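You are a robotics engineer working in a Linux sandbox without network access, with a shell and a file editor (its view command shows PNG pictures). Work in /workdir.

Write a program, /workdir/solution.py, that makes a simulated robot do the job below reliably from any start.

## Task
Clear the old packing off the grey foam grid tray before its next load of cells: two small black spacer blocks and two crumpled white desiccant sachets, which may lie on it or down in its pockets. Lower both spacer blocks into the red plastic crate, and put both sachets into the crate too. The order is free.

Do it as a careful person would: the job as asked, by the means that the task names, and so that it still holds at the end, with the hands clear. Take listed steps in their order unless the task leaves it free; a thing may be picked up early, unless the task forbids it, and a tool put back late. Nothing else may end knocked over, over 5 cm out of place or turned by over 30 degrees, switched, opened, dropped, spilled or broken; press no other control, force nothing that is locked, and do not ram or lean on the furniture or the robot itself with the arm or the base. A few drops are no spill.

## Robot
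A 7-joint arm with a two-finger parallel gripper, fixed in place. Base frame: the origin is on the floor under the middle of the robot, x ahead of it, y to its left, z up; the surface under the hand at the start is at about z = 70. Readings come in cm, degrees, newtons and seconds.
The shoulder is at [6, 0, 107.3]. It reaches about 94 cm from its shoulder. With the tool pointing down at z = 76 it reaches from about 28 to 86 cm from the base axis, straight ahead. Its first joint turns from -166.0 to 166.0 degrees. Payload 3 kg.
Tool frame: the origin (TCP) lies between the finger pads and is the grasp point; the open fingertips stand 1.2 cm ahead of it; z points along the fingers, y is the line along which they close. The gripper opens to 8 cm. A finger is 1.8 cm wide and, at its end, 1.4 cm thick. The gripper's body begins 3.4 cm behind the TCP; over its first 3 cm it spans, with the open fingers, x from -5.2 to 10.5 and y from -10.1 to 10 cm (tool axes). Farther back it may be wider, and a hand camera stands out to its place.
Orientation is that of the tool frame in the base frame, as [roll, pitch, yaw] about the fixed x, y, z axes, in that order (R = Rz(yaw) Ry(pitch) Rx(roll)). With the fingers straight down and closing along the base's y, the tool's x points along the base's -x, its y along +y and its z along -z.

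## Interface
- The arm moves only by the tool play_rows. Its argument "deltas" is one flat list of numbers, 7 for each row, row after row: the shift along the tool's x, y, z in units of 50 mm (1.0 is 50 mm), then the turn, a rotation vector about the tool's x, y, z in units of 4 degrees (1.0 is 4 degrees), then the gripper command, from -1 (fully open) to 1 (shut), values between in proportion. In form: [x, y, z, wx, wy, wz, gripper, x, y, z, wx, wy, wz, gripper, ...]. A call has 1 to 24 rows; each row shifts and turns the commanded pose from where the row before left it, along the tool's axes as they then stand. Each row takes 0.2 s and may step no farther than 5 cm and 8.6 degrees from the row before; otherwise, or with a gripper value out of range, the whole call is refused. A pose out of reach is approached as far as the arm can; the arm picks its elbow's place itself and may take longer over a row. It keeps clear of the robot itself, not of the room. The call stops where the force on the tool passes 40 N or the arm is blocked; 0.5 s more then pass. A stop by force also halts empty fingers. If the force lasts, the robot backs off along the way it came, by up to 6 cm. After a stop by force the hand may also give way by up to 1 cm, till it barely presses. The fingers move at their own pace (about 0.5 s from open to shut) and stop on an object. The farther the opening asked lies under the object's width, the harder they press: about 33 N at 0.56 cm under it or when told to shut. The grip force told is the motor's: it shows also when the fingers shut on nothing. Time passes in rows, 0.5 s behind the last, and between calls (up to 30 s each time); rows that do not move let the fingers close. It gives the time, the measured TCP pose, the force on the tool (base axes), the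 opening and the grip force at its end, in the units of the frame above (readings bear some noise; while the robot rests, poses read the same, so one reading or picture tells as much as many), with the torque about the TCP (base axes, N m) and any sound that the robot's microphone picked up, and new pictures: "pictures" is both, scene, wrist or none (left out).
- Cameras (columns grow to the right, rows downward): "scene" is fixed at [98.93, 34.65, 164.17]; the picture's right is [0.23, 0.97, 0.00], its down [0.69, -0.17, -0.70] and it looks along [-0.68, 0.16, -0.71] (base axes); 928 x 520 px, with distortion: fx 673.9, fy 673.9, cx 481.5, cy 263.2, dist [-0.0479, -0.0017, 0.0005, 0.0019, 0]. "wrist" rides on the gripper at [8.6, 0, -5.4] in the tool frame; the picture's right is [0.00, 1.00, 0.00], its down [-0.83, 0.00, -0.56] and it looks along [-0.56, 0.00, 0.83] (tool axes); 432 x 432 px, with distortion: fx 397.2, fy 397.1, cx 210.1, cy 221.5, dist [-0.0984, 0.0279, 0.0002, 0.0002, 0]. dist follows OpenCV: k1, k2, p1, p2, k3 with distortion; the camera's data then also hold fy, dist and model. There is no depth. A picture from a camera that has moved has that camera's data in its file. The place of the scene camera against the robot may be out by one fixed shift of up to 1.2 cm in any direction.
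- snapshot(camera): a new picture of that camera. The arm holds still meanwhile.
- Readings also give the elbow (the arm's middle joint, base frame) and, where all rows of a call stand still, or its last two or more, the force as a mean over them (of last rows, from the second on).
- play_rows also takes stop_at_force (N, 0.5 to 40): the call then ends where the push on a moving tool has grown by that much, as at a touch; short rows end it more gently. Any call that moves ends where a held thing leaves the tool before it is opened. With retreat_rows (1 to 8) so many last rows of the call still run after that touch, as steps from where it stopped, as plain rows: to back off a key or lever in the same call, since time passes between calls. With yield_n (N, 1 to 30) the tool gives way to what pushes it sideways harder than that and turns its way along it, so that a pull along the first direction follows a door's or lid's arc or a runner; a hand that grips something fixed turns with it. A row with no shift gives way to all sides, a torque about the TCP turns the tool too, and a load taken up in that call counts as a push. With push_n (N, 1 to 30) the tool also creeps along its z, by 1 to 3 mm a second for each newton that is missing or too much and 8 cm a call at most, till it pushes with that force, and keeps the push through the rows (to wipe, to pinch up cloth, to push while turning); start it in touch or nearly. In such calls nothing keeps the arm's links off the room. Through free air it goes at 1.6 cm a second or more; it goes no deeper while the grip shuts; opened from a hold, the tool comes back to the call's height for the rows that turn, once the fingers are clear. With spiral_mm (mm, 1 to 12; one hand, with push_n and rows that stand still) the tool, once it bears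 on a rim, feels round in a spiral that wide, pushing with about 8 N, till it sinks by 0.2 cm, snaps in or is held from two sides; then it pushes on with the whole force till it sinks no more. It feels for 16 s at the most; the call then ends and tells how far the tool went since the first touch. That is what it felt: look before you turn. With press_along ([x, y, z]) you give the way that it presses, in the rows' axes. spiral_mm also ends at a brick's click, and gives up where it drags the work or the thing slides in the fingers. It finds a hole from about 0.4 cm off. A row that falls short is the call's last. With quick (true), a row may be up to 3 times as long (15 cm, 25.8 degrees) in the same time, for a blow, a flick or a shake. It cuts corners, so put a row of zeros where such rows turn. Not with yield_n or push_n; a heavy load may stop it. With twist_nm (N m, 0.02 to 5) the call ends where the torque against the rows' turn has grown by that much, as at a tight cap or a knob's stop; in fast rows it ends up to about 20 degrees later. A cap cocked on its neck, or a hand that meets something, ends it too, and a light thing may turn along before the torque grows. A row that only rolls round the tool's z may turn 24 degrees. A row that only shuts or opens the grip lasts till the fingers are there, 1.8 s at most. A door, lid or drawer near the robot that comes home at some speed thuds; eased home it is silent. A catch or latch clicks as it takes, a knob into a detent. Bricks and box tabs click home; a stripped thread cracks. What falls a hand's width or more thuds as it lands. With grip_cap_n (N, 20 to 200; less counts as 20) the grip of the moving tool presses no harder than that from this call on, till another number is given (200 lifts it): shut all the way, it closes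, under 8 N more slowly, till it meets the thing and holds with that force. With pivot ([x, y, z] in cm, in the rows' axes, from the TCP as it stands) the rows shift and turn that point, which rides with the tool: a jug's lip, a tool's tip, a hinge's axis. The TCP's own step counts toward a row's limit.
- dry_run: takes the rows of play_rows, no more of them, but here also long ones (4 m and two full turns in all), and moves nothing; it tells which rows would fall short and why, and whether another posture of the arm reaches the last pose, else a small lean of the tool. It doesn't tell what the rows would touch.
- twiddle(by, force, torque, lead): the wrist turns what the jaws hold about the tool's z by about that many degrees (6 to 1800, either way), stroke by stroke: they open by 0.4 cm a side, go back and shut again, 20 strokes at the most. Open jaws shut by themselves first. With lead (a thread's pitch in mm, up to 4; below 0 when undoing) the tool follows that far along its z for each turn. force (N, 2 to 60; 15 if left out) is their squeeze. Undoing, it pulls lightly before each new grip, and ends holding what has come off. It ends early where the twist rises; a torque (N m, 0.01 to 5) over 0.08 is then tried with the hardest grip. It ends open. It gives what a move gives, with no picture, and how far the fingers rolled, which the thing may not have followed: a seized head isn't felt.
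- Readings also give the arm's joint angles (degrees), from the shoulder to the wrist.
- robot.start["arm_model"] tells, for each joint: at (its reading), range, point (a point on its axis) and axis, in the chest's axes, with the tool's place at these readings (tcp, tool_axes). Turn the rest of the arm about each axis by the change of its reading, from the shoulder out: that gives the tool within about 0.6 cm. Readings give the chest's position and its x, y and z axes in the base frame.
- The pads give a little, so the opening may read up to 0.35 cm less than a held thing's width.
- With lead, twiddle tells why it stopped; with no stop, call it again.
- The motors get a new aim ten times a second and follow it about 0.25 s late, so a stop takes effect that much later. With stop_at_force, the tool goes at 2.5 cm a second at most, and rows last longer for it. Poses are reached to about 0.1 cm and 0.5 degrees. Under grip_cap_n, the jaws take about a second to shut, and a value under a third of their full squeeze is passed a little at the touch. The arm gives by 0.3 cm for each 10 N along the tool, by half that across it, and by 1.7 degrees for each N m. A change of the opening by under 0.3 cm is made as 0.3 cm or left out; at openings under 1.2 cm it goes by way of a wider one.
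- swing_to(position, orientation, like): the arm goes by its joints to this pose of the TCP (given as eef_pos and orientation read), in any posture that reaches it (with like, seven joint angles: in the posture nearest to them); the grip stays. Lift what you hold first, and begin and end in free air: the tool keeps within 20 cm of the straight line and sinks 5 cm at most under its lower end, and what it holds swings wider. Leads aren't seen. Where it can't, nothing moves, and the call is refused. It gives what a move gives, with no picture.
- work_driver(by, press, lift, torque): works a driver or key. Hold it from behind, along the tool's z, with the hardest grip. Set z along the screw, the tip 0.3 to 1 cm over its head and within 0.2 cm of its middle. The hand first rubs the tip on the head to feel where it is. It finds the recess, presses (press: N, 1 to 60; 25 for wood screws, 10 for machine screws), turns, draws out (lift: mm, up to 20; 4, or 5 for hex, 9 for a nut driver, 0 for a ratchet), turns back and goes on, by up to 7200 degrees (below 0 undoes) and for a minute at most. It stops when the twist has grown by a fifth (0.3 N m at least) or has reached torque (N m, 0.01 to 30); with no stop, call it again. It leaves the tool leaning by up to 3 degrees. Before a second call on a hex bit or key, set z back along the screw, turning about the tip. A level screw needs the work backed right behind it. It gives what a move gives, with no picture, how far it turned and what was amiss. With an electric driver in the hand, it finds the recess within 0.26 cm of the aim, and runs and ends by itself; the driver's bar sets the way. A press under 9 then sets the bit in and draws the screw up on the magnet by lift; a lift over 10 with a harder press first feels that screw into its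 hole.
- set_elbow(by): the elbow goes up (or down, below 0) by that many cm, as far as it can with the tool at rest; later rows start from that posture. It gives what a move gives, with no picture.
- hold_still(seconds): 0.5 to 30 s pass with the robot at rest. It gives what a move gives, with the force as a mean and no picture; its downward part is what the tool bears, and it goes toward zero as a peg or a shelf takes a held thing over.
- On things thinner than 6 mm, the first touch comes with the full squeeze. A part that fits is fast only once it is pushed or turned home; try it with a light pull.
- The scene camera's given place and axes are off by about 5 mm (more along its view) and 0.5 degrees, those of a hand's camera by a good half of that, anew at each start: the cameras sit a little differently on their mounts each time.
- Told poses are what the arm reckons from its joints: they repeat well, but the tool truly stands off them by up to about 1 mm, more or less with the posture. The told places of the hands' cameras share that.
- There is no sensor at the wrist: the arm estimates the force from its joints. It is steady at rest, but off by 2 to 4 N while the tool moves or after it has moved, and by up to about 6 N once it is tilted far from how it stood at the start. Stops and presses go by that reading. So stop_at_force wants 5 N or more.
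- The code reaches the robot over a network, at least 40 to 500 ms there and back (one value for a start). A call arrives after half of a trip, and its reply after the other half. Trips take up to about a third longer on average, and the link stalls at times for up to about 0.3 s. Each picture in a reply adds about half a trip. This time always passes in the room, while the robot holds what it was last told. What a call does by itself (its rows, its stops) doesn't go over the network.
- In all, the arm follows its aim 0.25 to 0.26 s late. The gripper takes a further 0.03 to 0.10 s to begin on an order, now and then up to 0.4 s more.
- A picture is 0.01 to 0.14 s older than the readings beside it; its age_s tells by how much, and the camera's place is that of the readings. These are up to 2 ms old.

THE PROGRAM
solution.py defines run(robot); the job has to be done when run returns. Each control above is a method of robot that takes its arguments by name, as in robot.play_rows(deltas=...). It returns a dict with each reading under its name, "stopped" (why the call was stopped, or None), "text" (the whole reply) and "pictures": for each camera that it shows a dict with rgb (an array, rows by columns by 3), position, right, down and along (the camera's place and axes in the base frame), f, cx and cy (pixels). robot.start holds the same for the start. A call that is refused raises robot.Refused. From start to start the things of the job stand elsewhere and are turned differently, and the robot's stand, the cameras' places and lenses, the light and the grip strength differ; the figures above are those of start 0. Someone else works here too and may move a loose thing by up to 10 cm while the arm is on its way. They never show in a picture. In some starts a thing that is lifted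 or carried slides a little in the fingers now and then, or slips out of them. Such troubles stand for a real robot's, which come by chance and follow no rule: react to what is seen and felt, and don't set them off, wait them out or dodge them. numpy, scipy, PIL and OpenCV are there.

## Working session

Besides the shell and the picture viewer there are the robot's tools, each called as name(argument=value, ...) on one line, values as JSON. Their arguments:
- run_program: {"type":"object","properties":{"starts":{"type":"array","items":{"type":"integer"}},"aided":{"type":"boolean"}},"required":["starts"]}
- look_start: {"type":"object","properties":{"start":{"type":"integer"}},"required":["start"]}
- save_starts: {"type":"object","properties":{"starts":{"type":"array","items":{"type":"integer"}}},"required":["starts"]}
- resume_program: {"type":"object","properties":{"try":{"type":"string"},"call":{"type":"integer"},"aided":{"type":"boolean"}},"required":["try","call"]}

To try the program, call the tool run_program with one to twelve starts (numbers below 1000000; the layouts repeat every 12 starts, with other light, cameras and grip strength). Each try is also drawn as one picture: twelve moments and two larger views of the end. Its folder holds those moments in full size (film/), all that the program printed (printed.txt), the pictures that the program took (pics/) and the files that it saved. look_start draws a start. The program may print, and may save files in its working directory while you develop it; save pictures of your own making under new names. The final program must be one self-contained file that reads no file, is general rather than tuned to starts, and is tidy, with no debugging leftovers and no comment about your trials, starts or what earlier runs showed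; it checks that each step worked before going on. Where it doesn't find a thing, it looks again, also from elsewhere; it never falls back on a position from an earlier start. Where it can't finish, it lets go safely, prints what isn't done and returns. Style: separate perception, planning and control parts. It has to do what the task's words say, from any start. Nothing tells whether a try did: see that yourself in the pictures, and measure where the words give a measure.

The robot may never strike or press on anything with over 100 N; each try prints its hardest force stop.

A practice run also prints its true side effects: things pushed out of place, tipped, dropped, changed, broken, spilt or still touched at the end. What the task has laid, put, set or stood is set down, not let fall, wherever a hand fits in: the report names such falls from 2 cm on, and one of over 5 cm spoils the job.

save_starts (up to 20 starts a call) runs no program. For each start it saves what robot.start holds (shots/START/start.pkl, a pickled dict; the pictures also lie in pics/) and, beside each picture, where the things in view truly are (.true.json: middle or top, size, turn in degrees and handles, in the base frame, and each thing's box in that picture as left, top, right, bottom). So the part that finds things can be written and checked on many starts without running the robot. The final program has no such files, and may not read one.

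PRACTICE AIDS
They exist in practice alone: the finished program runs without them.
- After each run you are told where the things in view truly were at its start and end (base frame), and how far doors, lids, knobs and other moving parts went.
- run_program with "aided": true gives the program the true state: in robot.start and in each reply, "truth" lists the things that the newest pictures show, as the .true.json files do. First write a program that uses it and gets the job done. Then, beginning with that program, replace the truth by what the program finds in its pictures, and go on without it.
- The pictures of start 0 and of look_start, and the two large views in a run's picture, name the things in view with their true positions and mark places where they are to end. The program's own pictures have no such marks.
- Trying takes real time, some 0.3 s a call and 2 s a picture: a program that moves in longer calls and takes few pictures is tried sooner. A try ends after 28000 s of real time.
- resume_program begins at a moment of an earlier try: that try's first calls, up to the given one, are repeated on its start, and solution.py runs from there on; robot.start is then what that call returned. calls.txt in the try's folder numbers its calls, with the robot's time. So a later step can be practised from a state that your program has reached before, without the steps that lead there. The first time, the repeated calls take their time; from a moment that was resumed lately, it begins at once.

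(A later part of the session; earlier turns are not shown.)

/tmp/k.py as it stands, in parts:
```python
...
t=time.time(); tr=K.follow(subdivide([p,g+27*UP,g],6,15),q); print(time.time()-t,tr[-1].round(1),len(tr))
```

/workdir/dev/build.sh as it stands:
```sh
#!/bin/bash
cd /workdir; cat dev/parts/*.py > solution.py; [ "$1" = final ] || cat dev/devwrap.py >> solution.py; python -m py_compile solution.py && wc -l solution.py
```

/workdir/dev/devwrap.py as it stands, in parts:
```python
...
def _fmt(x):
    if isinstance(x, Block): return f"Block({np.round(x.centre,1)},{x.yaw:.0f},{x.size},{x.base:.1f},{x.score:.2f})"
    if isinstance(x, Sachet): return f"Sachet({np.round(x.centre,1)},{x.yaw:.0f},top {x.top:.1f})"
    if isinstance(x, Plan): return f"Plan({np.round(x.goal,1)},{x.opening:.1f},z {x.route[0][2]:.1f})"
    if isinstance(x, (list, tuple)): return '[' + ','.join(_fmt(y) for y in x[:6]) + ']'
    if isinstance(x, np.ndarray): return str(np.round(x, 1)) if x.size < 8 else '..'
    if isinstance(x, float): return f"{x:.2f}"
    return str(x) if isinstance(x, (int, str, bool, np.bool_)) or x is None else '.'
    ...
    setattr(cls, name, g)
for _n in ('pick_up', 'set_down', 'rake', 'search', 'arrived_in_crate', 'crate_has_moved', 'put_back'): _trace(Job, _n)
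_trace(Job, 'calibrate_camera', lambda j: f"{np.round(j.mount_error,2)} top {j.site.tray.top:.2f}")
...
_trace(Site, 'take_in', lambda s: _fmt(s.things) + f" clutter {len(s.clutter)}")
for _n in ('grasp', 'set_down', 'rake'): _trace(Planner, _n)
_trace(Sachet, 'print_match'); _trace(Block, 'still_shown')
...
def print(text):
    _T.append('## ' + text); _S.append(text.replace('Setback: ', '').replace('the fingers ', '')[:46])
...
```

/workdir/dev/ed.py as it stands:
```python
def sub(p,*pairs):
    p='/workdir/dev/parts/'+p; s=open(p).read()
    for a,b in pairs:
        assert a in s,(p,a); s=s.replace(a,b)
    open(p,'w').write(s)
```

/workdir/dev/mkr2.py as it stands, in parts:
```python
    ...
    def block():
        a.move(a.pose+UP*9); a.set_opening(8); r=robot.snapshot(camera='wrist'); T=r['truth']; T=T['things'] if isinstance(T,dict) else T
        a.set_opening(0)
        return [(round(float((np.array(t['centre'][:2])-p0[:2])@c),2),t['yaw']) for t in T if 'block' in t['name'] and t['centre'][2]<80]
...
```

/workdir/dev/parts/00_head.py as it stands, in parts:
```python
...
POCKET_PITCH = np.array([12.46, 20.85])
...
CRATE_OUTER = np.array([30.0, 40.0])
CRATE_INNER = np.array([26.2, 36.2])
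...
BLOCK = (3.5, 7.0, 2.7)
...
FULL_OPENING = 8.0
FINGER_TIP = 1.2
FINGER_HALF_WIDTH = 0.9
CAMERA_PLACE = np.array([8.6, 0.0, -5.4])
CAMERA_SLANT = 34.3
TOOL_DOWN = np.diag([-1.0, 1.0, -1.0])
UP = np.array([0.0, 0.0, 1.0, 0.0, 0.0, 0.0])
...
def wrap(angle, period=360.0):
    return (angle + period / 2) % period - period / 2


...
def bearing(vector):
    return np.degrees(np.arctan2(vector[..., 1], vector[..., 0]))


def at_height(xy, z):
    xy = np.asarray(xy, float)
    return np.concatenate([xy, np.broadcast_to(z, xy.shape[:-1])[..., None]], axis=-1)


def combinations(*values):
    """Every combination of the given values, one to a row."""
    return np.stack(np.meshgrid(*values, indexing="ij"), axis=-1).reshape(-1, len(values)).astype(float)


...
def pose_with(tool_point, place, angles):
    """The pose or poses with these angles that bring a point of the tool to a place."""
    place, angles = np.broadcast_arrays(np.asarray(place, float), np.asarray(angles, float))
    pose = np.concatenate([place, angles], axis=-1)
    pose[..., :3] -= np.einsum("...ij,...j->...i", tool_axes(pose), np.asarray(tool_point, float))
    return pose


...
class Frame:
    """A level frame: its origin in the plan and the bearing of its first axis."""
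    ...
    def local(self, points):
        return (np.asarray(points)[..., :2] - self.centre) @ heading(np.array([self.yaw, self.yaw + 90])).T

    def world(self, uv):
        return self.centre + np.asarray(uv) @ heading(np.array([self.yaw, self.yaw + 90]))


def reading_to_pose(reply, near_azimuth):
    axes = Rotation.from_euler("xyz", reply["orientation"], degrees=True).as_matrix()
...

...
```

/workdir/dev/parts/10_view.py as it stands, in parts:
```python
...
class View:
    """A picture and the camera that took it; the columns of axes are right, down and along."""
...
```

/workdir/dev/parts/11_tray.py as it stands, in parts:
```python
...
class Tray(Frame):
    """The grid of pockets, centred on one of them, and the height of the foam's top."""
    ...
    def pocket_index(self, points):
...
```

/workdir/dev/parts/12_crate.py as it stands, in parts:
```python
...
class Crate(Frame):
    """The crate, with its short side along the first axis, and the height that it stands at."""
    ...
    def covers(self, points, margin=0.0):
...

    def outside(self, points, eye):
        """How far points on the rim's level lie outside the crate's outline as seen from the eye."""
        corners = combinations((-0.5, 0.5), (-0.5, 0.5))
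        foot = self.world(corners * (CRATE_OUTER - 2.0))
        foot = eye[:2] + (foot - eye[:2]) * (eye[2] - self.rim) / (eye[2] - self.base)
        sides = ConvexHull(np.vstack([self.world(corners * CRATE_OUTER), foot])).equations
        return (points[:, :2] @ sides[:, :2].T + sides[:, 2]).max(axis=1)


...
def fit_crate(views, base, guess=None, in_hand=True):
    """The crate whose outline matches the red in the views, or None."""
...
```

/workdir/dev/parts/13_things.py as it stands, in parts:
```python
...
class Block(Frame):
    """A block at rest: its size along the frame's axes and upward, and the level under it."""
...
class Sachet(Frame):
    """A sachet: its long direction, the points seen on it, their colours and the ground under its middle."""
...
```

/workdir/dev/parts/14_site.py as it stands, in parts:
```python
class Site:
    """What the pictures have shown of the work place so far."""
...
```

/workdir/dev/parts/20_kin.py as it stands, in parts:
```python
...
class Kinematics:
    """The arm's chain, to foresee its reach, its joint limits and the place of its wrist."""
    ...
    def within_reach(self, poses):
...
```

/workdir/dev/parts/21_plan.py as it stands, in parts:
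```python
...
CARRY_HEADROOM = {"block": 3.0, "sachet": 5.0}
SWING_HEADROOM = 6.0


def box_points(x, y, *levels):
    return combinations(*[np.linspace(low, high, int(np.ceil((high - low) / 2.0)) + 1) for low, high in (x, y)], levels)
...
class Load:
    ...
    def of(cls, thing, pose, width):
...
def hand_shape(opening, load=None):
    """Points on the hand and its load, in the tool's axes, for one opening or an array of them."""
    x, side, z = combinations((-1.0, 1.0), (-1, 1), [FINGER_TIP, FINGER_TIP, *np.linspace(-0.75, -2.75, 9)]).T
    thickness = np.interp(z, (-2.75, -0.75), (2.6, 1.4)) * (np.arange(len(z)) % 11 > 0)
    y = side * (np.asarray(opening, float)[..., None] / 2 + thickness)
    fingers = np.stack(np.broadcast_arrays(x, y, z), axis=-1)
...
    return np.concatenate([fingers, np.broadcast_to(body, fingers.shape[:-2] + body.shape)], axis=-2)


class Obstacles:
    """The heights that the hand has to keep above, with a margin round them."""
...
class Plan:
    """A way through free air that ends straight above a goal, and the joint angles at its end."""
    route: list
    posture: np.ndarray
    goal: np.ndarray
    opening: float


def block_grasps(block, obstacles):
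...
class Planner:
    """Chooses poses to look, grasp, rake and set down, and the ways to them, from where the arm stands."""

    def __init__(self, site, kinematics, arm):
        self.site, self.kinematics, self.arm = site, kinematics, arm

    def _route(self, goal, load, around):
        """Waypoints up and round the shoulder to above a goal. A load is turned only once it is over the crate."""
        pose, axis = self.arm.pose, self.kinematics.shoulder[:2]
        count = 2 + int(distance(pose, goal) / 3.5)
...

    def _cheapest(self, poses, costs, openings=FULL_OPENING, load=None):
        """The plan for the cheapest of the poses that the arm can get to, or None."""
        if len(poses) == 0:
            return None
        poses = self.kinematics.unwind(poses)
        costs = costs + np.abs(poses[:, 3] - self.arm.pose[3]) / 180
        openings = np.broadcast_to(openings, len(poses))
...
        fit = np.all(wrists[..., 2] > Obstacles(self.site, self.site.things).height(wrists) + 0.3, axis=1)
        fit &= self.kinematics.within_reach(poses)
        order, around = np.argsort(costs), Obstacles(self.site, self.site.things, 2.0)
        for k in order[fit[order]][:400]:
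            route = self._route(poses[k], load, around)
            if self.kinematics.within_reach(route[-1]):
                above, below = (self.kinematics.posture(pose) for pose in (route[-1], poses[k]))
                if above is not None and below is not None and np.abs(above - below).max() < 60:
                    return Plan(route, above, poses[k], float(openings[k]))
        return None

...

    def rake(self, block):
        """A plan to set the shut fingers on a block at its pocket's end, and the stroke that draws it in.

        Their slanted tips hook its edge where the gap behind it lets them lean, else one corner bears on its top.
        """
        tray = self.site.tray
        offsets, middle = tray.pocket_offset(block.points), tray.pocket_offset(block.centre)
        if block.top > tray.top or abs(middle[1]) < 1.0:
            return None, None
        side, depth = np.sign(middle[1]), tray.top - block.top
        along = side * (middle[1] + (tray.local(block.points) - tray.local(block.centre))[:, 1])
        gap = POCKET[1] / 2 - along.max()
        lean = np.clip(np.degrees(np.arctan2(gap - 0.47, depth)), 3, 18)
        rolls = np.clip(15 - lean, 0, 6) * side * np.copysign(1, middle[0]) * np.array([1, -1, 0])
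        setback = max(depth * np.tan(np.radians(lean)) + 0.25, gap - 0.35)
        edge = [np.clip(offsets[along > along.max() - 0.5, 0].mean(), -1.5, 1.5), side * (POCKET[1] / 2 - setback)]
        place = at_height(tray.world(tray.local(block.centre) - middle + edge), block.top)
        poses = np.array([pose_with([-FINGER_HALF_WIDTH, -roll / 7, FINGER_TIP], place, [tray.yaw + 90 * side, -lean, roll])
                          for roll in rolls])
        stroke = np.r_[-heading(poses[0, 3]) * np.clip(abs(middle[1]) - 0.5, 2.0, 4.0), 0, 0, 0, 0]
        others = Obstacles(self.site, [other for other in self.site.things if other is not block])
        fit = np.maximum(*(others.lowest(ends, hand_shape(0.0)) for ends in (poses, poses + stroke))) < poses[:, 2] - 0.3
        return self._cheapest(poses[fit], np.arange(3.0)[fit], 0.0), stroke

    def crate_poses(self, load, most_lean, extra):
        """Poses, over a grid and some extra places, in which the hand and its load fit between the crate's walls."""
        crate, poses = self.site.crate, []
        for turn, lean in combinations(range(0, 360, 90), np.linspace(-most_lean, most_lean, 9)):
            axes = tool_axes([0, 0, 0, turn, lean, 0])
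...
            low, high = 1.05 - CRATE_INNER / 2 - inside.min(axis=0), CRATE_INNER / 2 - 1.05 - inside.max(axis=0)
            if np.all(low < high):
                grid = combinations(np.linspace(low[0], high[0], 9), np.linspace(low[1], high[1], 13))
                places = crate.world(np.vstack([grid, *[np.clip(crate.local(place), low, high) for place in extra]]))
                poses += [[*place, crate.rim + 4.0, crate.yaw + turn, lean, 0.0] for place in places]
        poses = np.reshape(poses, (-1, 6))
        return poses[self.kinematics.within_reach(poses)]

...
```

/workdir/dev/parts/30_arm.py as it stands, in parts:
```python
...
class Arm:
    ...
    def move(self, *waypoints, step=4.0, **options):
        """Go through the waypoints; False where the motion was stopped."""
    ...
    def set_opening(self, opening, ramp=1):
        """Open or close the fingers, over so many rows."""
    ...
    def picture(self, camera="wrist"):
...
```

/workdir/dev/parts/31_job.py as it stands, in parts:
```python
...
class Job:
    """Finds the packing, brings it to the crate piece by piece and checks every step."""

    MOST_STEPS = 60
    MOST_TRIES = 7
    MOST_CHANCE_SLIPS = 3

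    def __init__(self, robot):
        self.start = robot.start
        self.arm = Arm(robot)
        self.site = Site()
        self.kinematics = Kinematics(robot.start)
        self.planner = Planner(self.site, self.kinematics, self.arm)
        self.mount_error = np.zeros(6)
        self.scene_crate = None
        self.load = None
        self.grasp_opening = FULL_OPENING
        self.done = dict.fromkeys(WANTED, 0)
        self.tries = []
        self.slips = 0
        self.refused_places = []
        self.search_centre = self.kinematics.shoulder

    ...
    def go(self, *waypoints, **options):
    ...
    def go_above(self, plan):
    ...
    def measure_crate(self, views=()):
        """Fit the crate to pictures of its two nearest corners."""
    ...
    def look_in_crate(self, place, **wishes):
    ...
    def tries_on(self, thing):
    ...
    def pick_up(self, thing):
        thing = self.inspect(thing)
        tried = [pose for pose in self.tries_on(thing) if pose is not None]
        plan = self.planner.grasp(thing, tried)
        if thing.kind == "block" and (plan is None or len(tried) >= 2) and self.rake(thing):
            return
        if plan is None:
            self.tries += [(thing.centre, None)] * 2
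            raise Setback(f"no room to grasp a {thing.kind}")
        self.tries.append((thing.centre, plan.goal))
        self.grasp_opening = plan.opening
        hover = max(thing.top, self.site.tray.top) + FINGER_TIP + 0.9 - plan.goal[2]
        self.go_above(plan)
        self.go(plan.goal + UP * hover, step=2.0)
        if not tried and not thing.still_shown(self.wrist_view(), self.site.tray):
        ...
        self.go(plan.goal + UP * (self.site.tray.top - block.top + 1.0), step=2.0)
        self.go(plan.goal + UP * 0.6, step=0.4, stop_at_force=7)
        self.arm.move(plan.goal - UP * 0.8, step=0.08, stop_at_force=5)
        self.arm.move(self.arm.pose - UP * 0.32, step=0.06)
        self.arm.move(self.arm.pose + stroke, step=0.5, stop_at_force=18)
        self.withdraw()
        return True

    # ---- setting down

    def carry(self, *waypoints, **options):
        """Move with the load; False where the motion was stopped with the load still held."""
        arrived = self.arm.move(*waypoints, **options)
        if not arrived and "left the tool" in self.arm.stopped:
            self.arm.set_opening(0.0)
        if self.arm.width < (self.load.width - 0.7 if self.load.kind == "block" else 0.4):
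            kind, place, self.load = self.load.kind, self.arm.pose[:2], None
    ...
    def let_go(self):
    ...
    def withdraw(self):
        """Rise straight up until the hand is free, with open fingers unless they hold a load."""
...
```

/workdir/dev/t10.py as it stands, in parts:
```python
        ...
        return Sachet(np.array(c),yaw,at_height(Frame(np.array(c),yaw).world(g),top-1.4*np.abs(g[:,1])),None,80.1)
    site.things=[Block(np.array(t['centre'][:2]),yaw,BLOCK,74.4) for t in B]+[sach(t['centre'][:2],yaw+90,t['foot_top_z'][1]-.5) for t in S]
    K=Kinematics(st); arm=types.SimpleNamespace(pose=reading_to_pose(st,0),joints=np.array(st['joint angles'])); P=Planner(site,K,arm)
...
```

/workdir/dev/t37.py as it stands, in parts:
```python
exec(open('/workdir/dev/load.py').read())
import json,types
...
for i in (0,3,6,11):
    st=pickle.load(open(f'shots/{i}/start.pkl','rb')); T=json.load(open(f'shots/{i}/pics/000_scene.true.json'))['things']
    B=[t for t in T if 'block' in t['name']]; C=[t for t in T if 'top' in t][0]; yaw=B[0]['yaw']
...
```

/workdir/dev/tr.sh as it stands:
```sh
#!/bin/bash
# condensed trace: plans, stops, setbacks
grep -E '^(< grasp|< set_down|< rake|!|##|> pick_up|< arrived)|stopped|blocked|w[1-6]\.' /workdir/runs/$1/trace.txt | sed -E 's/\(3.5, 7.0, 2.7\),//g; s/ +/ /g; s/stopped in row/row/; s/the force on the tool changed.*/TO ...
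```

```bash
cd /workdir; cp -r dev/parts dev/bak/parts_037; python - <<'E'
exec(open('dev/ed.py').read())
s=open('dev/parts/21_plan.py').read()
i,j=s.index("    def rake(self, block):"),s.index("    def crate_poses(")
s=s[:i]+'''    def drag(self, block):
        """A plan to press a corner of the shut fingers on a block in a pocket and draw it to where there is room."""
        tray, crate = self.site.tray, self.site.crate
        way = tray.world(tray.pocket_index(block.centre) * POCKET_PITCH) - block.centre
        if crate.covers(block.centre, CRAMPED):
            way += 2.0 * crate.world(crate.side(block.centre)) - 2.0 * crate.centre
        if block.top > tray.top or np.linalg.norm(way) < 1.0:
            return None
        turn, lean, roll, u, v, stretch = combinations(
            range(0, 360, 90), (-12, -5, 5, 12), (-6, 6), (-1, 0, 1), np.linspace(-1, 1, 7), (0.6, 1.0, 1.4)).T
        corners = at_height(np.sign(np.column_stack([lean, -roll])) * [FINGER_HALF_WIDTH, FINGER_THICKNESS], FINGER_TIP)
        places = block.world(np.column_stack([u, v]) * (np.array(block.size[:2]) / 2 - 0.8))
        poses = pose_with(corners, at_height(places, block.top), np.column_stack([tray.yaw + turn, lean, roll]))
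        strokes = np.outer(stretch, np.r_[way, 0, 0, 0, 0])
        others = Obstacles(self.site, [other for other in self.site.things if other is not block], 0.15)
        lowest = np.max([others.lowest(poses + part * strokes, hand_shape(0.0)) for part in (0, 0.5, 1)], axis=0)
        ahead, aside = Frame(block.centre, float(bearing(way))).local(places).T
        costs = 0.5 * ahead + np.abs(aside) + np.abs(lean) / 8 - 5.0 * stretch
        fit = lowest < poses[:, 2] - 0.3
        return self._cheapest(poses[fit], costs[fit], 0.0, strokes=strokes[fit])

    def crate_slide(self, block):
        """A plan to take the crate by its rim on a block's side and slide it a little way off the block."""
        crate = self.site.crate
        side = crate.side(block.centre)
        away = crate.centre - crate.world(side)
        rim = crate.world(side * (CRATE_OUTER + CRATE_INNER) / 4)
        poses = np.array([[*rim, crate.rim - 1.5, bearing(away) + turn, 0, 0] for turn in (-90, 90)])
        return self._cheapest(poses, np.zeros(2), strokes=np.r_[CRATE_SLIDE * away, 0, 0, 0, 0])

'''+s[j:]
open('dev/parts/21_plan.py','w').write(s)
sub('21_plan.py',
('''    """A way through free air that ends straight above a goal, and the joint angles at its end."""''',
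 '''    """A way through free air to straight above a goal, the joint angles there, and a stroke to make from the goal."""'''),
("    opening: float\n","    opening: float\n    stroke: np.ndarray\n"),
("openings=FULL_OPENING, load=None):","openings=FULL_OPENING, load=None, strokes=0.0):"),
("        openings = np.broadcast_to(openings, len(poses))\n","        openings, strokes = np.broadcast_to(openings, len(poses)), np.broadcast_to(strokes, poses.shape)\n"),
("fit &= self.kinematics.within_reach(poses)\n        order","fit &= self.kinematics.within_reach(poses) & self.kinematics.within_reach(poses + strokes)\n        order"),
("poses[k], float(openings[k]))","poses[k], float(openings[k]), strokes[k])"),
("SWING_HEADROOM = 6.0\n","SWING_HEADROOM = 6.0\nCRAMPED = 12.0\nCRATE_SLIDE = 2.0\n"),
("look, grasp, rake and set down","look, grasp, drag and set down"),
("(2.6, 1.4))","(2.6, FINGER_THICKNESS))"),
("way += 2.0 * crate.world(crate.side(block.centre)) - 2.0 * crate.centre","way += 2.0 * (crate.world(crate.side(block.centre)) - crate.centre)"),
)
sub('00_head.py',("FINGER_HALF_WIDTH = 0.9\n","FINGER_HALF_WIDTH = 0.9\nFINGER_THICKNESS = 1.4\n"))
sub('12_crate.py',('''    def outside(self''','''    def side(self, place):
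        """The outward normal, in the crate's axes, of the wall that a place lies beyond."""
        offset = self.local(place)
        return np.sign(offset) * (np.arange(2) == np.argmax(np.abs(offset) - CRATE_OUTER / 2))

    def outside(self'''))
s=open('dev/parts/31_job.py').read()
i,j=s.index("    def rake(self, block):"),s.index("    # ---- setting down")
s=s[:i]+'''    def drag(self, block):
        """Draw a block along its pocket to where the fingers fit round it."""
        plan = self.planner.drag(block)
        if plan is None:
            return False
        self.tries.append((block.centre, None))
        self.go_above(plan)
        self.arm.set_opening(0.0)
        self.go(plan.goal + UP * (self.site.tray.top - block.top + 1.0), step=2.0)
        self.go(plan.goal + UP * 0.6, step=0.4, stop_at_force=7)
        self.arm.move(plan.goal - UP * 0.8, step=0.08, stop_at_force=5)
        self.arm.move(self.arm.pose - UP * 0.35, step=0.06)
        self.arm.move(self.arm.pose + plan.stroke, step=0.5, stop_at_force=20)
        self.withdraw()
        return True

    def slide_crate(self, block):
        """Give the hand room at a block that has fallen right beside the crate."""
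        crate = self.site.crate
        if self.crate_slides == self.MOST_CRATE_SLIDES or not crate.covers(block.centre, CRAMPED):
            return False
        plan = self.planner.crate_slide(block)
        if plan is None:
            return False
        self.crate_slides += 1
        self.grasp_opening = FULL_OPENING
        self.go_above(plan)
        self.go(plan.goal, step=1.0, stop_at_force=10)
        self.arm.set_opening(0.0, ramp=10)
        self.arm.move(self.arm.pose + plan.stroke, step=0.2)
        self.let_go()
        self.site.crate = replace(crate, centre=crate.centre + plan.stroke[:2])
        self.measure_crate()
        self.scene_crate = fit_crate([View.of(self.arm.picture("scene"))], crate.base, self.site.crate, in_hand=False)
        self.look_in_crate(crate.centre)
        self.tries = [(centre, None) for centre in [block.centre] * 2]
        return True

'''+s[j:]
open('dev/parts/31_job.py','w').write(s)
sub('31_job.py',
('''and self.rake(thing):
            return
''','''and self.drag(thing):
            return
        if thing.kind == "block" and plan is None and len(self.tries_on(thing)) >= 2 and self.slide_crate(thing):
            return
'''),
("        self.tries = [(centre, None) for centre in [block.centre] * 2]\n",""),
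("    MOST_CHANCE_SLIPS = 3\n","    MOST_CHANCE_SLIPS = 3\n    MOST_CRATE_SLIDES = 2\n"),
("        self.slips = 0\n","        self.slips = 0\n        self.crate_slides = 0\n"),
)
s=open('dev/devwrap.py').read().replace("'rake', 'search'","'drag', 'slide_crate', 'search'").replace("'set_down', 'rake')","'set_down', 'drag', 'crate_slide')").replace("z {x.route[0][2]:.1f})","z {x.route[0][2]:.1f}{np.round(x.stroke[:2],1) if x.stroke.any() else ''})"); open('dev/devwrap.py','w').write(s)
E
sed -i 's/< rake/< drag|< crate_slide/' dev/tr.sh
cat > dev/t35.py <<'E'
exec(open('/workdir/dev/load.py').read())
import json,types,time
np.set_printoptions(precision=1,suppress=True,linewidth=200)
for i in (0,6,11):
    st=pickle.load(open(f'shots/{i}/start.pkl','rb')); T=json.load(open(f'shots/{i}/pics/000_scene.true.json'))['things']
    B=[t for t in T if 'block' in t['name']]; S=[t for t in T if 'sachet' in t['name']]; C=[t for t in T if 'top' in t][0]; yaw=B[0]['yaw']
    site=Site(); site.tray=Tray(np.array(B[0]['centre'][:2]),yaw,80.1); c0=site.crate=Crate(np.array(C['top'][:2]),yaw,80.1)
    def sach(c,yaw,top):
        g=combinations(np.arange(-5.5,5.6,.2),np.arange(-3.7,3.8,.2)); g=g[np.abs(g[:,0])/5.7+np.abs(g[:,1])/5.5<1.02]
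        return Sachet(np.array(c),yaw,at_height(Frame(np.array(c),yaw).world(g),top-1.4*np.abs(g[:,1])),None,80.1)
    SS=[sach(t['centre'][:2],yaw+90,t['foot_top_z'][1]-.5) for t in S]
    K=Kinematics(st); arm=types.SimpleNamespace(pose=reading_to_pose(st,0)); P=Planner(site,K,arm); o=[]
    def show(blk):
        site.things=[blk]+SS; p=P.drag(blk)
        return 'None' if p is None else f"{wrap(p.goal[3]-yaw):.0f}/{p.goal[4]:.0f}@{blk.local(p.goal)}s{np.linalg.norm(p.stroke):.1f}"
    for b in B:
        for u,v in ((-2,-5.4),(2,5.4),(-2,5.4),(-1,3)): o.append(show(Block(Frame(np.array(b['centre'][:2]),yaw).world([u,v]),yaw,BLOCK,74.4)))
    print(i,*o); o=[]
    for sh in (0,2,4):
        site.crate=replace(c0,centre=c0.world([sh,0]))
        for u,v in ((-18.5,14),(-17,10),(-15.7,-15)): t0=time.time(); o.append(show(Block(c0.world([u,v]),yaw,BLOCK,74.4)))
    print('  ',*o,round(time.time()-t0,1))
E
python dev/t35.py
```

```text
0 0/5@[-0.2 -0.5]s8.1 -180/5@[0.2 0.5]s8.1 90/12@[ 1.3 -2.1]s5.8 90/5@[1.3 0.8]s4.4 0/5@[-0.2 -0.5]s8.1 0/-5@[-0.8  0.5]s8.0 0/-12@[0.3 1.3]s8.0 -90/-12@[0.3 3.3]s4.4
   None None None 0/12@[-0.3  1.4]s2.5 None None 0/-5@[0.2 0.5]s5.9 0/5@[-0.2 -1.3]s2.7 None 0.3
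6 0/5@[ 0.8 -1.3]s8.1 -180/5@[0.2 0.5]s8.1 90/-5@[ 2.2 -3.5]s3.5 90/-5@[ 1.3 -0.8]s4.4 0/5@[-0.2 -0.5]s8.1 0/-5@[-0.8 -0.4]s8.0 0/-12@[0.3 1.3]s8.0 -90/-12@[0.3 3.3]s4.4
   None None None 0/12@[-0.3  1.4]s2.5 None None 0/-5@[0.2 1.4]s5.8 0/5@[-0.2 -1.3]s2.7 None 0.3
11 0/-5@[ 0.2 -0.5]s8.1 -180/5@[0.2 0.5]s8.1 90/-5@[ 2.2 -2.6]s3.5 90/-5@[1.3 0.1]s4.4 0/5@[-0.2 -0.5]s8.1 0/-5@[0.2 0.5]s8.1 0/5@[ 1.7 -0.5]s8.1 0/5@[0.8 2.2]s4.4
   None None None 0/12@[-0.3  1.4]s2.5 None None 0/-5@[0.2 1.4]s5.8 0/5@[-0.2 -1.3]s2.6 None 0.3
```

```bash
cd /workdir; ls; ls dev dev/parts dev/bak; wc -l dev/parts/*.py; cat dev/build.sh
```

```text
__pycache__
dev
pics
runs
shots
solution.py
start0
dev:
aided1.py
aided2.py
bak
build.sh
cal.pkl
collect.py
devsab.py
devwrap.py
ds.py
ed.py
hooktest.py
jt.py
lib.txt
lib2.txt
load.py
m0.png
m1.png
m2.png
mkr2.py
mkrake.py
mkx.py
mont.py
mw.png
o.png
o1.py
o2.py
parts
rl.py
s2.py
sab.sh
sheet.png
sheet.py
t1.py
t10.py
t10b.py
t11.py
t12.py
t13.py
t14.py
t15.py
t16.py
t17.py
t18.py
t19.py
t2.py
t20.py
t21.py
t22.py
t23.py
t24.py
t25.py
t26.py
t27.py
t28.py
t29.py
t3.py
t30.py
t31.py
t32.py
t33.py
t34.py
t35.py
t36.py
t37.py
t4.py
t5.py
t6.py
t7.py
t8.py
t9.py
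tr.sh
util.py
x1.txt
x2.txt
x3.txt
x4.txt

dev/bak:
parts_022
parts_023b
parts_025
parts_037
sol_025.py
sol_026.py
sol_031.py
sol_032.py

dev/parts:
00_head.py
10_view.py
11_tray.py
12_crate.py
13_things.py
14_site.py
20_kin.py
21_plan.py
30_arm.py
31_job.py
  119 dev/parts/00_head.py
  121 dev/parts/10_view.py
  123 dev/parts/11_tray.py
   93 dev/parts/12_crate.py
  212 dev/parts/13_things.py
   99 dev/parts/14_site.py
   83 dev/parts/20_kin.py
  281 dev/parts/21_plan.py
   61 dev/parts/30_arm.py
  363 dev/parts/31_job.py
 1555 total
#!/bin/bash
cd /workdir; cat dev/parts/*.py > solution.py; [ "$1" = final ] || cat dev/devwrap.py >> solution.py; python -m py_compile solution.py && wc -l solution.py
```

```bash
cd /workdir; cat dev/parts/21_plan.py
```

```text
OVERTRAVEL = {"block": 0.5, "sachet": 1.5}
CARRY_HEADROOM = {"block": 3.0, "sachet": 5.0}
SWING_HEADROOM = 6.0
CRAMPED = 12.0
CRATE_SLIDE = 2.0


def box_points(x, y, *levels):
    return combinations(*[np.linspace(low, high, int(np.ceil((high - low) / 2.0)) + 1) for low, high in (x, y)], levels)


HAND_BODY = np.vstack([
    box_points((-2.0, 2.0), (-10.2, 10.2), -3.5),
    box_points((-3.2, 3.2), (-10.2, 10.2), -5.5),
    box_points((-5.2, -3.2), (-4.0, 4.0), -4.4, -8.3),
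    box_points((7.5, 11.1), (-2.5, 2.5), -4.9, -8.5),
    box_points((4.0, 6.0), (-2.0, 2.0), -8.5),
    box_points((-4.4, 4.4), (-3.0, 3.0), -10.0, -15.5),
    box_points((-2.0, 2.0), (-8.8, 8.8), -13.0)])


@dataclass(frozen=True, eq=False)
class Load:
    """What the hand holds: its kind, points on it in the tool's axes and the fingers' width on it."""
    kind: str
    shape: np.ndarray
    width: float

    @classmethod
    def of(cls, thing, pose, width):
        _, keep = np.unique(np.round(thing.points[:, :2] / 1.2), axis=0, return_index=True)
        top = thing.points[keep]
        return cls(thing.kind, (np.vstack([top, thing.underside(top)]) - pose[:3]) @ tool_axes(pose), width)


def hand_shape(opening, load=None):
    """Points on the hand and its load, in the tool's axes, for one opening or an array of them."""
    x, side, z = combinations((-1.0, 1.0), (-1, 1), [FINGER_TIP, FINGER_TIP, *np.linspace(-0.75, -2.75, 9)]).T
    thickness = np.interp(z, (-2.75, -0.75), (2.6, FINGER_THICKNESS)) * (np.arange(len(z)) % 11 > 0)
    y = side * (np.asarray(opening, float)[..., None] / 2 + thickness)
    fingers = np.stack(np.broadcast_arrays(x, y, z), axis=-1)
    body = HAND_BODY if load is None else np.vstack([HAND_BODY, load.shape])
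    return np.concatenate([fingers, np.broadcast_to(body, fingers.shape[:-2] + body.shape)], axis=-2)


class Obstacles:
    """The heights that the hand has to keep above, with a margin round them."""

    CELL, HALF = 0.5, 260

    def __init__(self, site, things, margin=0.0):
        self.site, self.margin = site, margin
        points = np.vstack([site.clutter, *[thing.points for thing in things]])
        heights = np.zeros((2 * self.HALF,) * 2, np.float32)
        np.maximum.at(heights, self._cells(points), points[:, 2])
        size = 2 * round((0.8 + margin) / self.CELL) + 1
        self.heights = cv2.dilate(heights, cv2.getStructuringElement(cv2.MORPH_ELLIPSE, (size, size)))

    def _cells(self, points):
        cells = np.clip(np.round(points[..., :2] / self.CELL) + self.HALF, 0, 2 * self.HALF - 1).astype(int)
        return cells[..., 0], cells[..., 1]

    def height(self, points):
        ground = self.site.ground(points, 0.05 + self.margin, 0.8 + self.margin)
        return np.maximum(ground, self.heights[self._cells(points)])

    def lowest(self, poses, shape):
        """The height of the TCP at which a shape, lowered at each pose, would first touch."""
        points = placed(shape, poses)
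        return poses[:, 2] + (self.height(points) - points[..., 2]).max(axis=1)


@dataclass(frozen=True, eq=False)
class Plan:
    """A way through free air to straight above a goal, the joint angles there, and a stroke to make from the goal."""
    route: list
    posture: np.ndarray
    goal: np.ndarray
    opening: float
    stroke: np.ndarray


def block_grasps(block, obstacles):
    """Poses that take a block by two opposite faces, their openings and their costs."""
    axis, flip, skew, shift, slide, lean, slack = combinations(
        (0, 1), (0, 180), (-22, -14, -7, 0, 7, 14, 22), (-0.25, 0, 0.25), (-1.2, -0.6, 0, 0.6, 1.2),
        (-16, -8, 0, 8, 16), (0.9, 2.4)).T
    span, face = (np.take(block.size, index.astype(int)) for index in (axis, 1 - axis))
    slope = np.tan(np.radians(np.abs(skew)))
    needed = span * np.hypot(1, slope) + 2 * FINGER_HALF_WIDTH * slope + 2 * np.abs(shift)
    openings = np.minimum(needed + slack, FULL_OPENING)
    spare = (openings - needed) / 2
    square = block.yaw + 90 * (1 - axis) + flip
    places = block.centre + slide[:, None] * heading(square) + shift[:, None] * heading(square + skew + 90)
    poses = np.column_stack([at_height(places, 0.0), square + skew, lean, 0 * lean])
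    lowest = np.maximum(*(obstacles.lowest(poses, hand_shape(width)) for width in (openings, span)))
    poses[:, 2] = np.maximum(lowest + 0.3, block.top - 2.8)
    overlap = block.top - poses[:, 2] + FINGER_TIP
    costs = (4 * np.maximum(2.3 - overlap, 0) + np.abs(skew) / 6 + 1.2 * np.abs(slide) + np.abs(lean) / 6
             + 3 * np.maximum(0.8 - spare, 0) + np.abs(shift))
    fit = (overlap > 1.0) & (spare > 0.2) & (np.abs(slide) + span / 2 * slope < face / 2 - 0.2)
    return poses[fit], openings[fit], costs[fit]


def sachet_grasps(sachet, obstacles):
    """Poses that take a sachet across its middle, where it is widest, their openings and their costs."""
    poses, costs = [], []
    for turn, slide in combinations(range(0, 360, 15), (-2.4, -1.2, 0, 1.2, 2.4)):
        frame = Frame(sachet.centre, sachet.yaw + turn)
        along, across = frame.local(sachet.points).T
        between = (np.abs(along - slide) < 1.5) & (sachet.points[:, 2] > sachet.top - 6.5)
        if between.sum() > 20:
            low, high = np.percentile(across[between], (1, 99))
            waist = np.percentile(sachet.points[between, 2], 98) - SACHET_THICKNESS / 2
            for lean in (-16, -8, 0, 8, 16):
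                poses.append([*frame.world([slide, (low + high) / 2]), waist, frame.yaw, lean, 0.0])
                costs.append(2 * max(high - low - 7.0, 0) + abs(wrap(turn, 180)) / 15 + 0.8 * slide ** 2 + abs(lean) / 8)
    poses = np.reshape(poses, (-1, 6))
    lowest = np.maximum(*(obstacles.lowest(poses, hand_shape(width)) for width in (FULL_OPENING, 4.0)))
    raised = np.maximum(lowest + 0.2 - poses[:, 2], 0)
    poses[:, 2] += raised
    fit = poses[:, 2] < sachet.top
    return poses[fit], np.full(fit.sum(), FULL_OPENING), (np.array(costs) + 1.5 * raised)[fit]


class Planner:
    """Chooses poses to look, grasp, drag and set down, and the ways to them, from where the arm stands."""

    def __init__(self, site, kinematics, arm):
        self.site, self.kinematics, self.arm = site, kinematics, arm

    def _route(self, goal, load, around):
        """Waypoints up and round the shoulder to above a goal. A load is turned only once it is over the crate."""
        pose, axis = self.arm.pose, self.kinematics.shoulder[:2]
        count = 2 + int(distance(pose, goal) / 3.5)
        arc, first = np.linspace(pose, goal, count), bearing(pose[:2] - axis)
        swept = np.linspace(0, wrap(bearing(goal[:2] - axis) - first), count)
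        arc[:, :2] = axis + np.linspace(distance(pose, axis), distance(goal, axis), count)[:, None] * heading(first + swept)
        if load is not None:
            turning = np.r_[False, self.site.crate.holds(arc[1:-1], 4.0), True]
            arc[:, 3:] = pose[3:] + np.outer(np.cumsum(turning) / turning.sum(), goal[3:] - pose[3:] - [swept[-1], 0, 0])
            arc[:, 3] += swept
        arc, shape = subdivide(arc, 3.8, 7.0), hand_shape(FULL_OPENING, load)
        level = max(around.lowest(arc, shape).max(), self.site.highest - (tool_axes(arc)[:, 2] @ shape.T).min())
        end = goal + UP * max(level + (SWING_HEADROOM if load is None else 1.8) - goal[2], 0)
        arc[:, 2] = np.maximum(arc[:, 2], level + (SWING_HEADROOM if load is None else CARRY_HEADROOM[load.kind]))
        return [*self.kinematics.drawn_into_reach(arc), end]

    def _cheapest(self, poses, costs, openings=FULL_OPENING, load=None, strokes=0.0):
        """The plan for the cheapest of the poses that the arm can get to, or None."""
        if len(poses) == 0:
            return None
        poses = self.kinematics.unwind(poses)
        costs = costs + np.abs(poses[:, 3] - self.arm.pose[3]) / 180
        openings, strokes = np.broadcast_to(openings, len(poses)), np.broadcast_to(strokes, poses.shape)
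        wrists = self.kinematics.wrist_points(poses - UP * (OVERTRAVEL[load.kind] if load else 0.0))
        fit = np.all(wrists[..., 2] > Obstacles(self.site, self.site.things).height(wrists) + 0.3, axis=1)
        fit &= self.kinematics.within_reach(poses) & self.kinematics.within_reach(poses + strokes)
        order, around = np.argsort(costs), Obstacles(self.site, self.site.things, 2.0)
        for k in order[fit[order]][:400]:
            route = self._route(poses[k], load, around)
            if self.kinematics.within_reach(route[-1]):
                above, below = (self.kinematics.posture(pose) for pose in (route[-1], poses[k]))
                if above is not None and below is not None and np.abs(above - below).max() < 60:
                    return Plan(route, above, poses[k], float(openings[k]), strokes[k])
        return None

    def view(self, target, range_, azimuth=None, slant=10.0, base=0.0):
        """A plan to look at a target; the goal is the left end of a stereo base."""
        turns, slants = combinations(range(-180, 180, 15), range(0, 50, 5)).T
        azimuths = turns + (self.arm.pose[3] if azimuth is None else azimuth)
        sight = at_height(heading(azimuths) * np.sin(np.radians(slants))[:, None], -np.cos(np.radians(slants)))
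        eyes = target - range_ * sight
        angles = np.column_stack([azimuths, slants - CAMERA_SLANT, 0 * slants])
        left, right = (pose_with(CAMERA_PLACE + [0, side * base / 2, 0], eyes, angles) for side in (1, -1))
        around = Obstacles(self.site, self.site.things, 3.0)
        fit = self.site.in_sight(eyes, target[None]) & self.kinematics.within_reach(right)
        for poses in (left, right):
            fit &= around.lowest(poses, hand_shape(FULL_OPENING)) + 2.5 < poses[:, 2]
        costs = (np.abs(slants - slant) / 8 + (azimuth is not None) * np.abs(turns) / 45
                 + 0.3 * np.maximum(38 - distance(left, self.kinematics.shoulder), 0))
        return self._cheapest(left[fit], costs[fit])

    def grasp(self, thing, tried):
        """A plan to grasp a thing, if possible otherwise than in the poses already tried."""
        others = [other for other in self.site.things if other is not thing]
        sample = block_grasps if thing.kind == "block" else sachet_grasps
        roomy, tight = (sample(thing, Obstacles(self.site, others, margin)) for margin in (0.25, 0.0))
        poses, openings = (np.concatenate([roomy[k], tight[k]]) for k in (0, 1))
        costs = np.r_[roomy[2], tight[2] + 0.8]
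        costs += np.abs(wrap(poses[:, 3] - bearing(thing.centre - self.site.crate.centre))) / 120
        for pose in tried:
            costs += 2.5 * np.exp(-(wrap(poses[:, 3] - pose[3]) / 25) ** 2 - (distance(poses, pose) / 1.5) ** 2)
        return self._cheapest(poses, costs, openings)

    def drag(self, block):
        """A plan to press a corner of the shut fingers on a block in a pocket and draw it to where there is room."""
        tray, crate = self.site.tray, self.site.crate
        way = tray.world(tray.pocket_index(block.centre) * POCKET_PITCH) - block.centre
        if crate.covers(block.centre, CRAMPED):
            way += 2.0 * (crate.world(crate.side(block.centre)) - crate.centre)
        if block.top > tray.top or np.linalg.norm(way) < 1.0:
            return None
        turn, lean, roll, u, v, stretch = combinations(
            range(0, 360, 90), (-12, -5, 5, 12), (-6, 6), (-1, 0, 1), np.linspace(-1, 1, 7), (0.6, 1.0, 1.4)).T
        corners = at_height(np.sign(np.column_stack([lean, -roll])) * [FINGER_HALF_WIDTH, FINGER_THICKNESS], FINGER_TIP)
        places = block.world(np.column_stack([u, v]) * (np.array(block.size[:2]) / 2 - 0.8))
        poses = pose_with(corners, at_height(places, block.top), np.column_stack([tray.yaw + turn, lean, roll]))
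        strokes = np.outer(stretch, np.r_[way, 0, 0, 0, 0])
        others = Obstacles(self.site, [other for other in self.site.things if other is not block], 0.15)
        lowest = np.max([others.lowest(poses + part * strokes, hand_shape(0.0)) for part in (0, 0.5, 1)], axis=0)
        ahead, aside = Frame(block.centre, float(bearing(way))).local(places).T
        costs = 0.5 * ahead + np.abs(aside) + np.abs(lean) / 8 - 5.0 * stretch
        fit = lowest < poses[:, 2] - 0.3
        return self._cheapest(poses[fit], costs[fit], 0.0, strokes=strokes[fit])

    def crate_slide(self, block):
        """A plan to take the crate by its rim on a block's side and slide it a little way off the block."""
        crate = self.site.crate
        side = crate.side(block.centre)
        away = crate.centre - crate.world(side)
        rim = crate.world(side * (CRATE_OUTER + CRATE_INNER) / 4)
        poses = np.array([[*rim, crate.rim - 1.5, bearing(away) + turn, 0, 0] for turn in (-90, 90)])
        return self._cheapest(poses, np.zeros(2), strokes=np.r_[CRATE_SLIDE * away, 0, 0, 0, 0])

    def crate_poses(self, load, most_lean, extra):
        """Poses, over a grid and some extra places, in which the hand and its load fit between the crate's walls."""
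        crate, poses = self.site.crate, []
        for turn, lean in combinations(range(0, 360, 90), np.linspace(-most_lean, most_lean, 9)):
            axes = tool_axes([0, 0, 0, turn, lean, 0])
            points = hand_shape(FULL_OPENING, load) @ axes.T
            inside = points[points[:, 2] < CRATE_HEIGHT + min((load.shape @ axes[2]).min() + 1.0, -2.0), :2]
            low, high = 1.05 - CRATE_INNER / 2 - inside.min(axis=0), CRATE_INNER / 2 - 1.05 - inside.max(axis=0)
            if np.all(low < high):
                grid = combinations(np.linspace(low[0], high[0], 9), np.linspace(low[1], high[1], 13))
                places = crate.world(np.vstack([grid, *[np.clip(crate.local(place), low, high) for place in extra]]))
                poses += [[*place, crate.rim + 4.0, crate.yaw + turn, lean, 0.0] for place in places]
        poses = np.reshape(poses, (-1, 6))
        return poses[self.kinematics.within_reach(poses)]

    def set_down(self, load, avoid, block_to_come=False):
        """A plan to stand a load in the crate, on free floor if there is any, away from places to avoid."""
        crate, block, blocks = self.site.crate, load.kind == "block", self.site.stored("block")
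        poses = self.crate_poses(load, 12 if block else 24, [other.centre for other in blocks])
        if len(poses) == 0:
            return None
        stored = blocks + self.site.stored("sachet")
        on_floor, on_blocks, on_all = (Obstacles(self.site, things, 0.2).lowest(poses, load.shape)
                                       for things in ([], blocks, stored))
        poses[:, 2] = on_blocks if block else on_all
        hand = Obstacles(self.site, stored, 0.2).lowest(poses, hand_shape(FULL_OPENING))
        pressed = np.maximum(hand + (0.5 if block else 1.0), on_all) - poses[:, 2]
        apart = np.min([distance(poses, thing.centre) for thing in stored] + [np.full(len(poses), 14.0)], axis=0)
        costs = ((poses[:, 2] - on_floor) * (8.0 if block else 1.5) + pressed * (8.0 if block else 1.0)
                 + np.abs(poses[:, 4]) * (0.5 if block else 0.12) - 0.2 * distance(poses, crate.centre) - 0.2 * apart)
        for other in blocks if block else []:
            costs -= 10.0 * (distance(poses, other.centre) < 0.8)
        for place, radius in avoid:
            costs += 15.0 * np.maximum(1 - (distance(poses, place) / radius) ** 2, 0)
        if block_to_come:
            costs += 60.0 * self.in_way_of_block(poses, load)
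        fit = poses[:, 2] < crate.rim - 2.0
        return self._cheapest(poses[fit], costs[fit], load=load)

    def in_way_of_block(self, poses, load):
        """The share of a load, left at each pose, that would lie where the hand has to go with the next block."""
        block = Load.of(Block(np.zeros(2), 0.0, BLOCK, 0.4 - BLOCK[2]), np.zeros(6), BLOCK[1])
        plan = self.set_down(block, [])
        if plan is None:
            return 0.0
        needed = KDTree(placed(hand_shape(FULL_OPENING, block), plan.goal)[:, :2])
        gaps = needed.query(placed(load.shape[::3], poses)[..., :2])[0]
        return np.maximum(1 - gaps / 3.0, 0).mean(axis=1)

    def deepest(self, pose):
        """The pose under this one at which the hand or the wrist would all but touch the empty crate."""
        empty = Obstacles(self.site, [])
        points = np.vstack([placed(hand_shape(FULL_OPENING), pose), self.kinematics.wrist_points(pose[None])[0]])
        return pose - UP * ((points[:, 2] - empty.height(points)).min() - 0.3)
```

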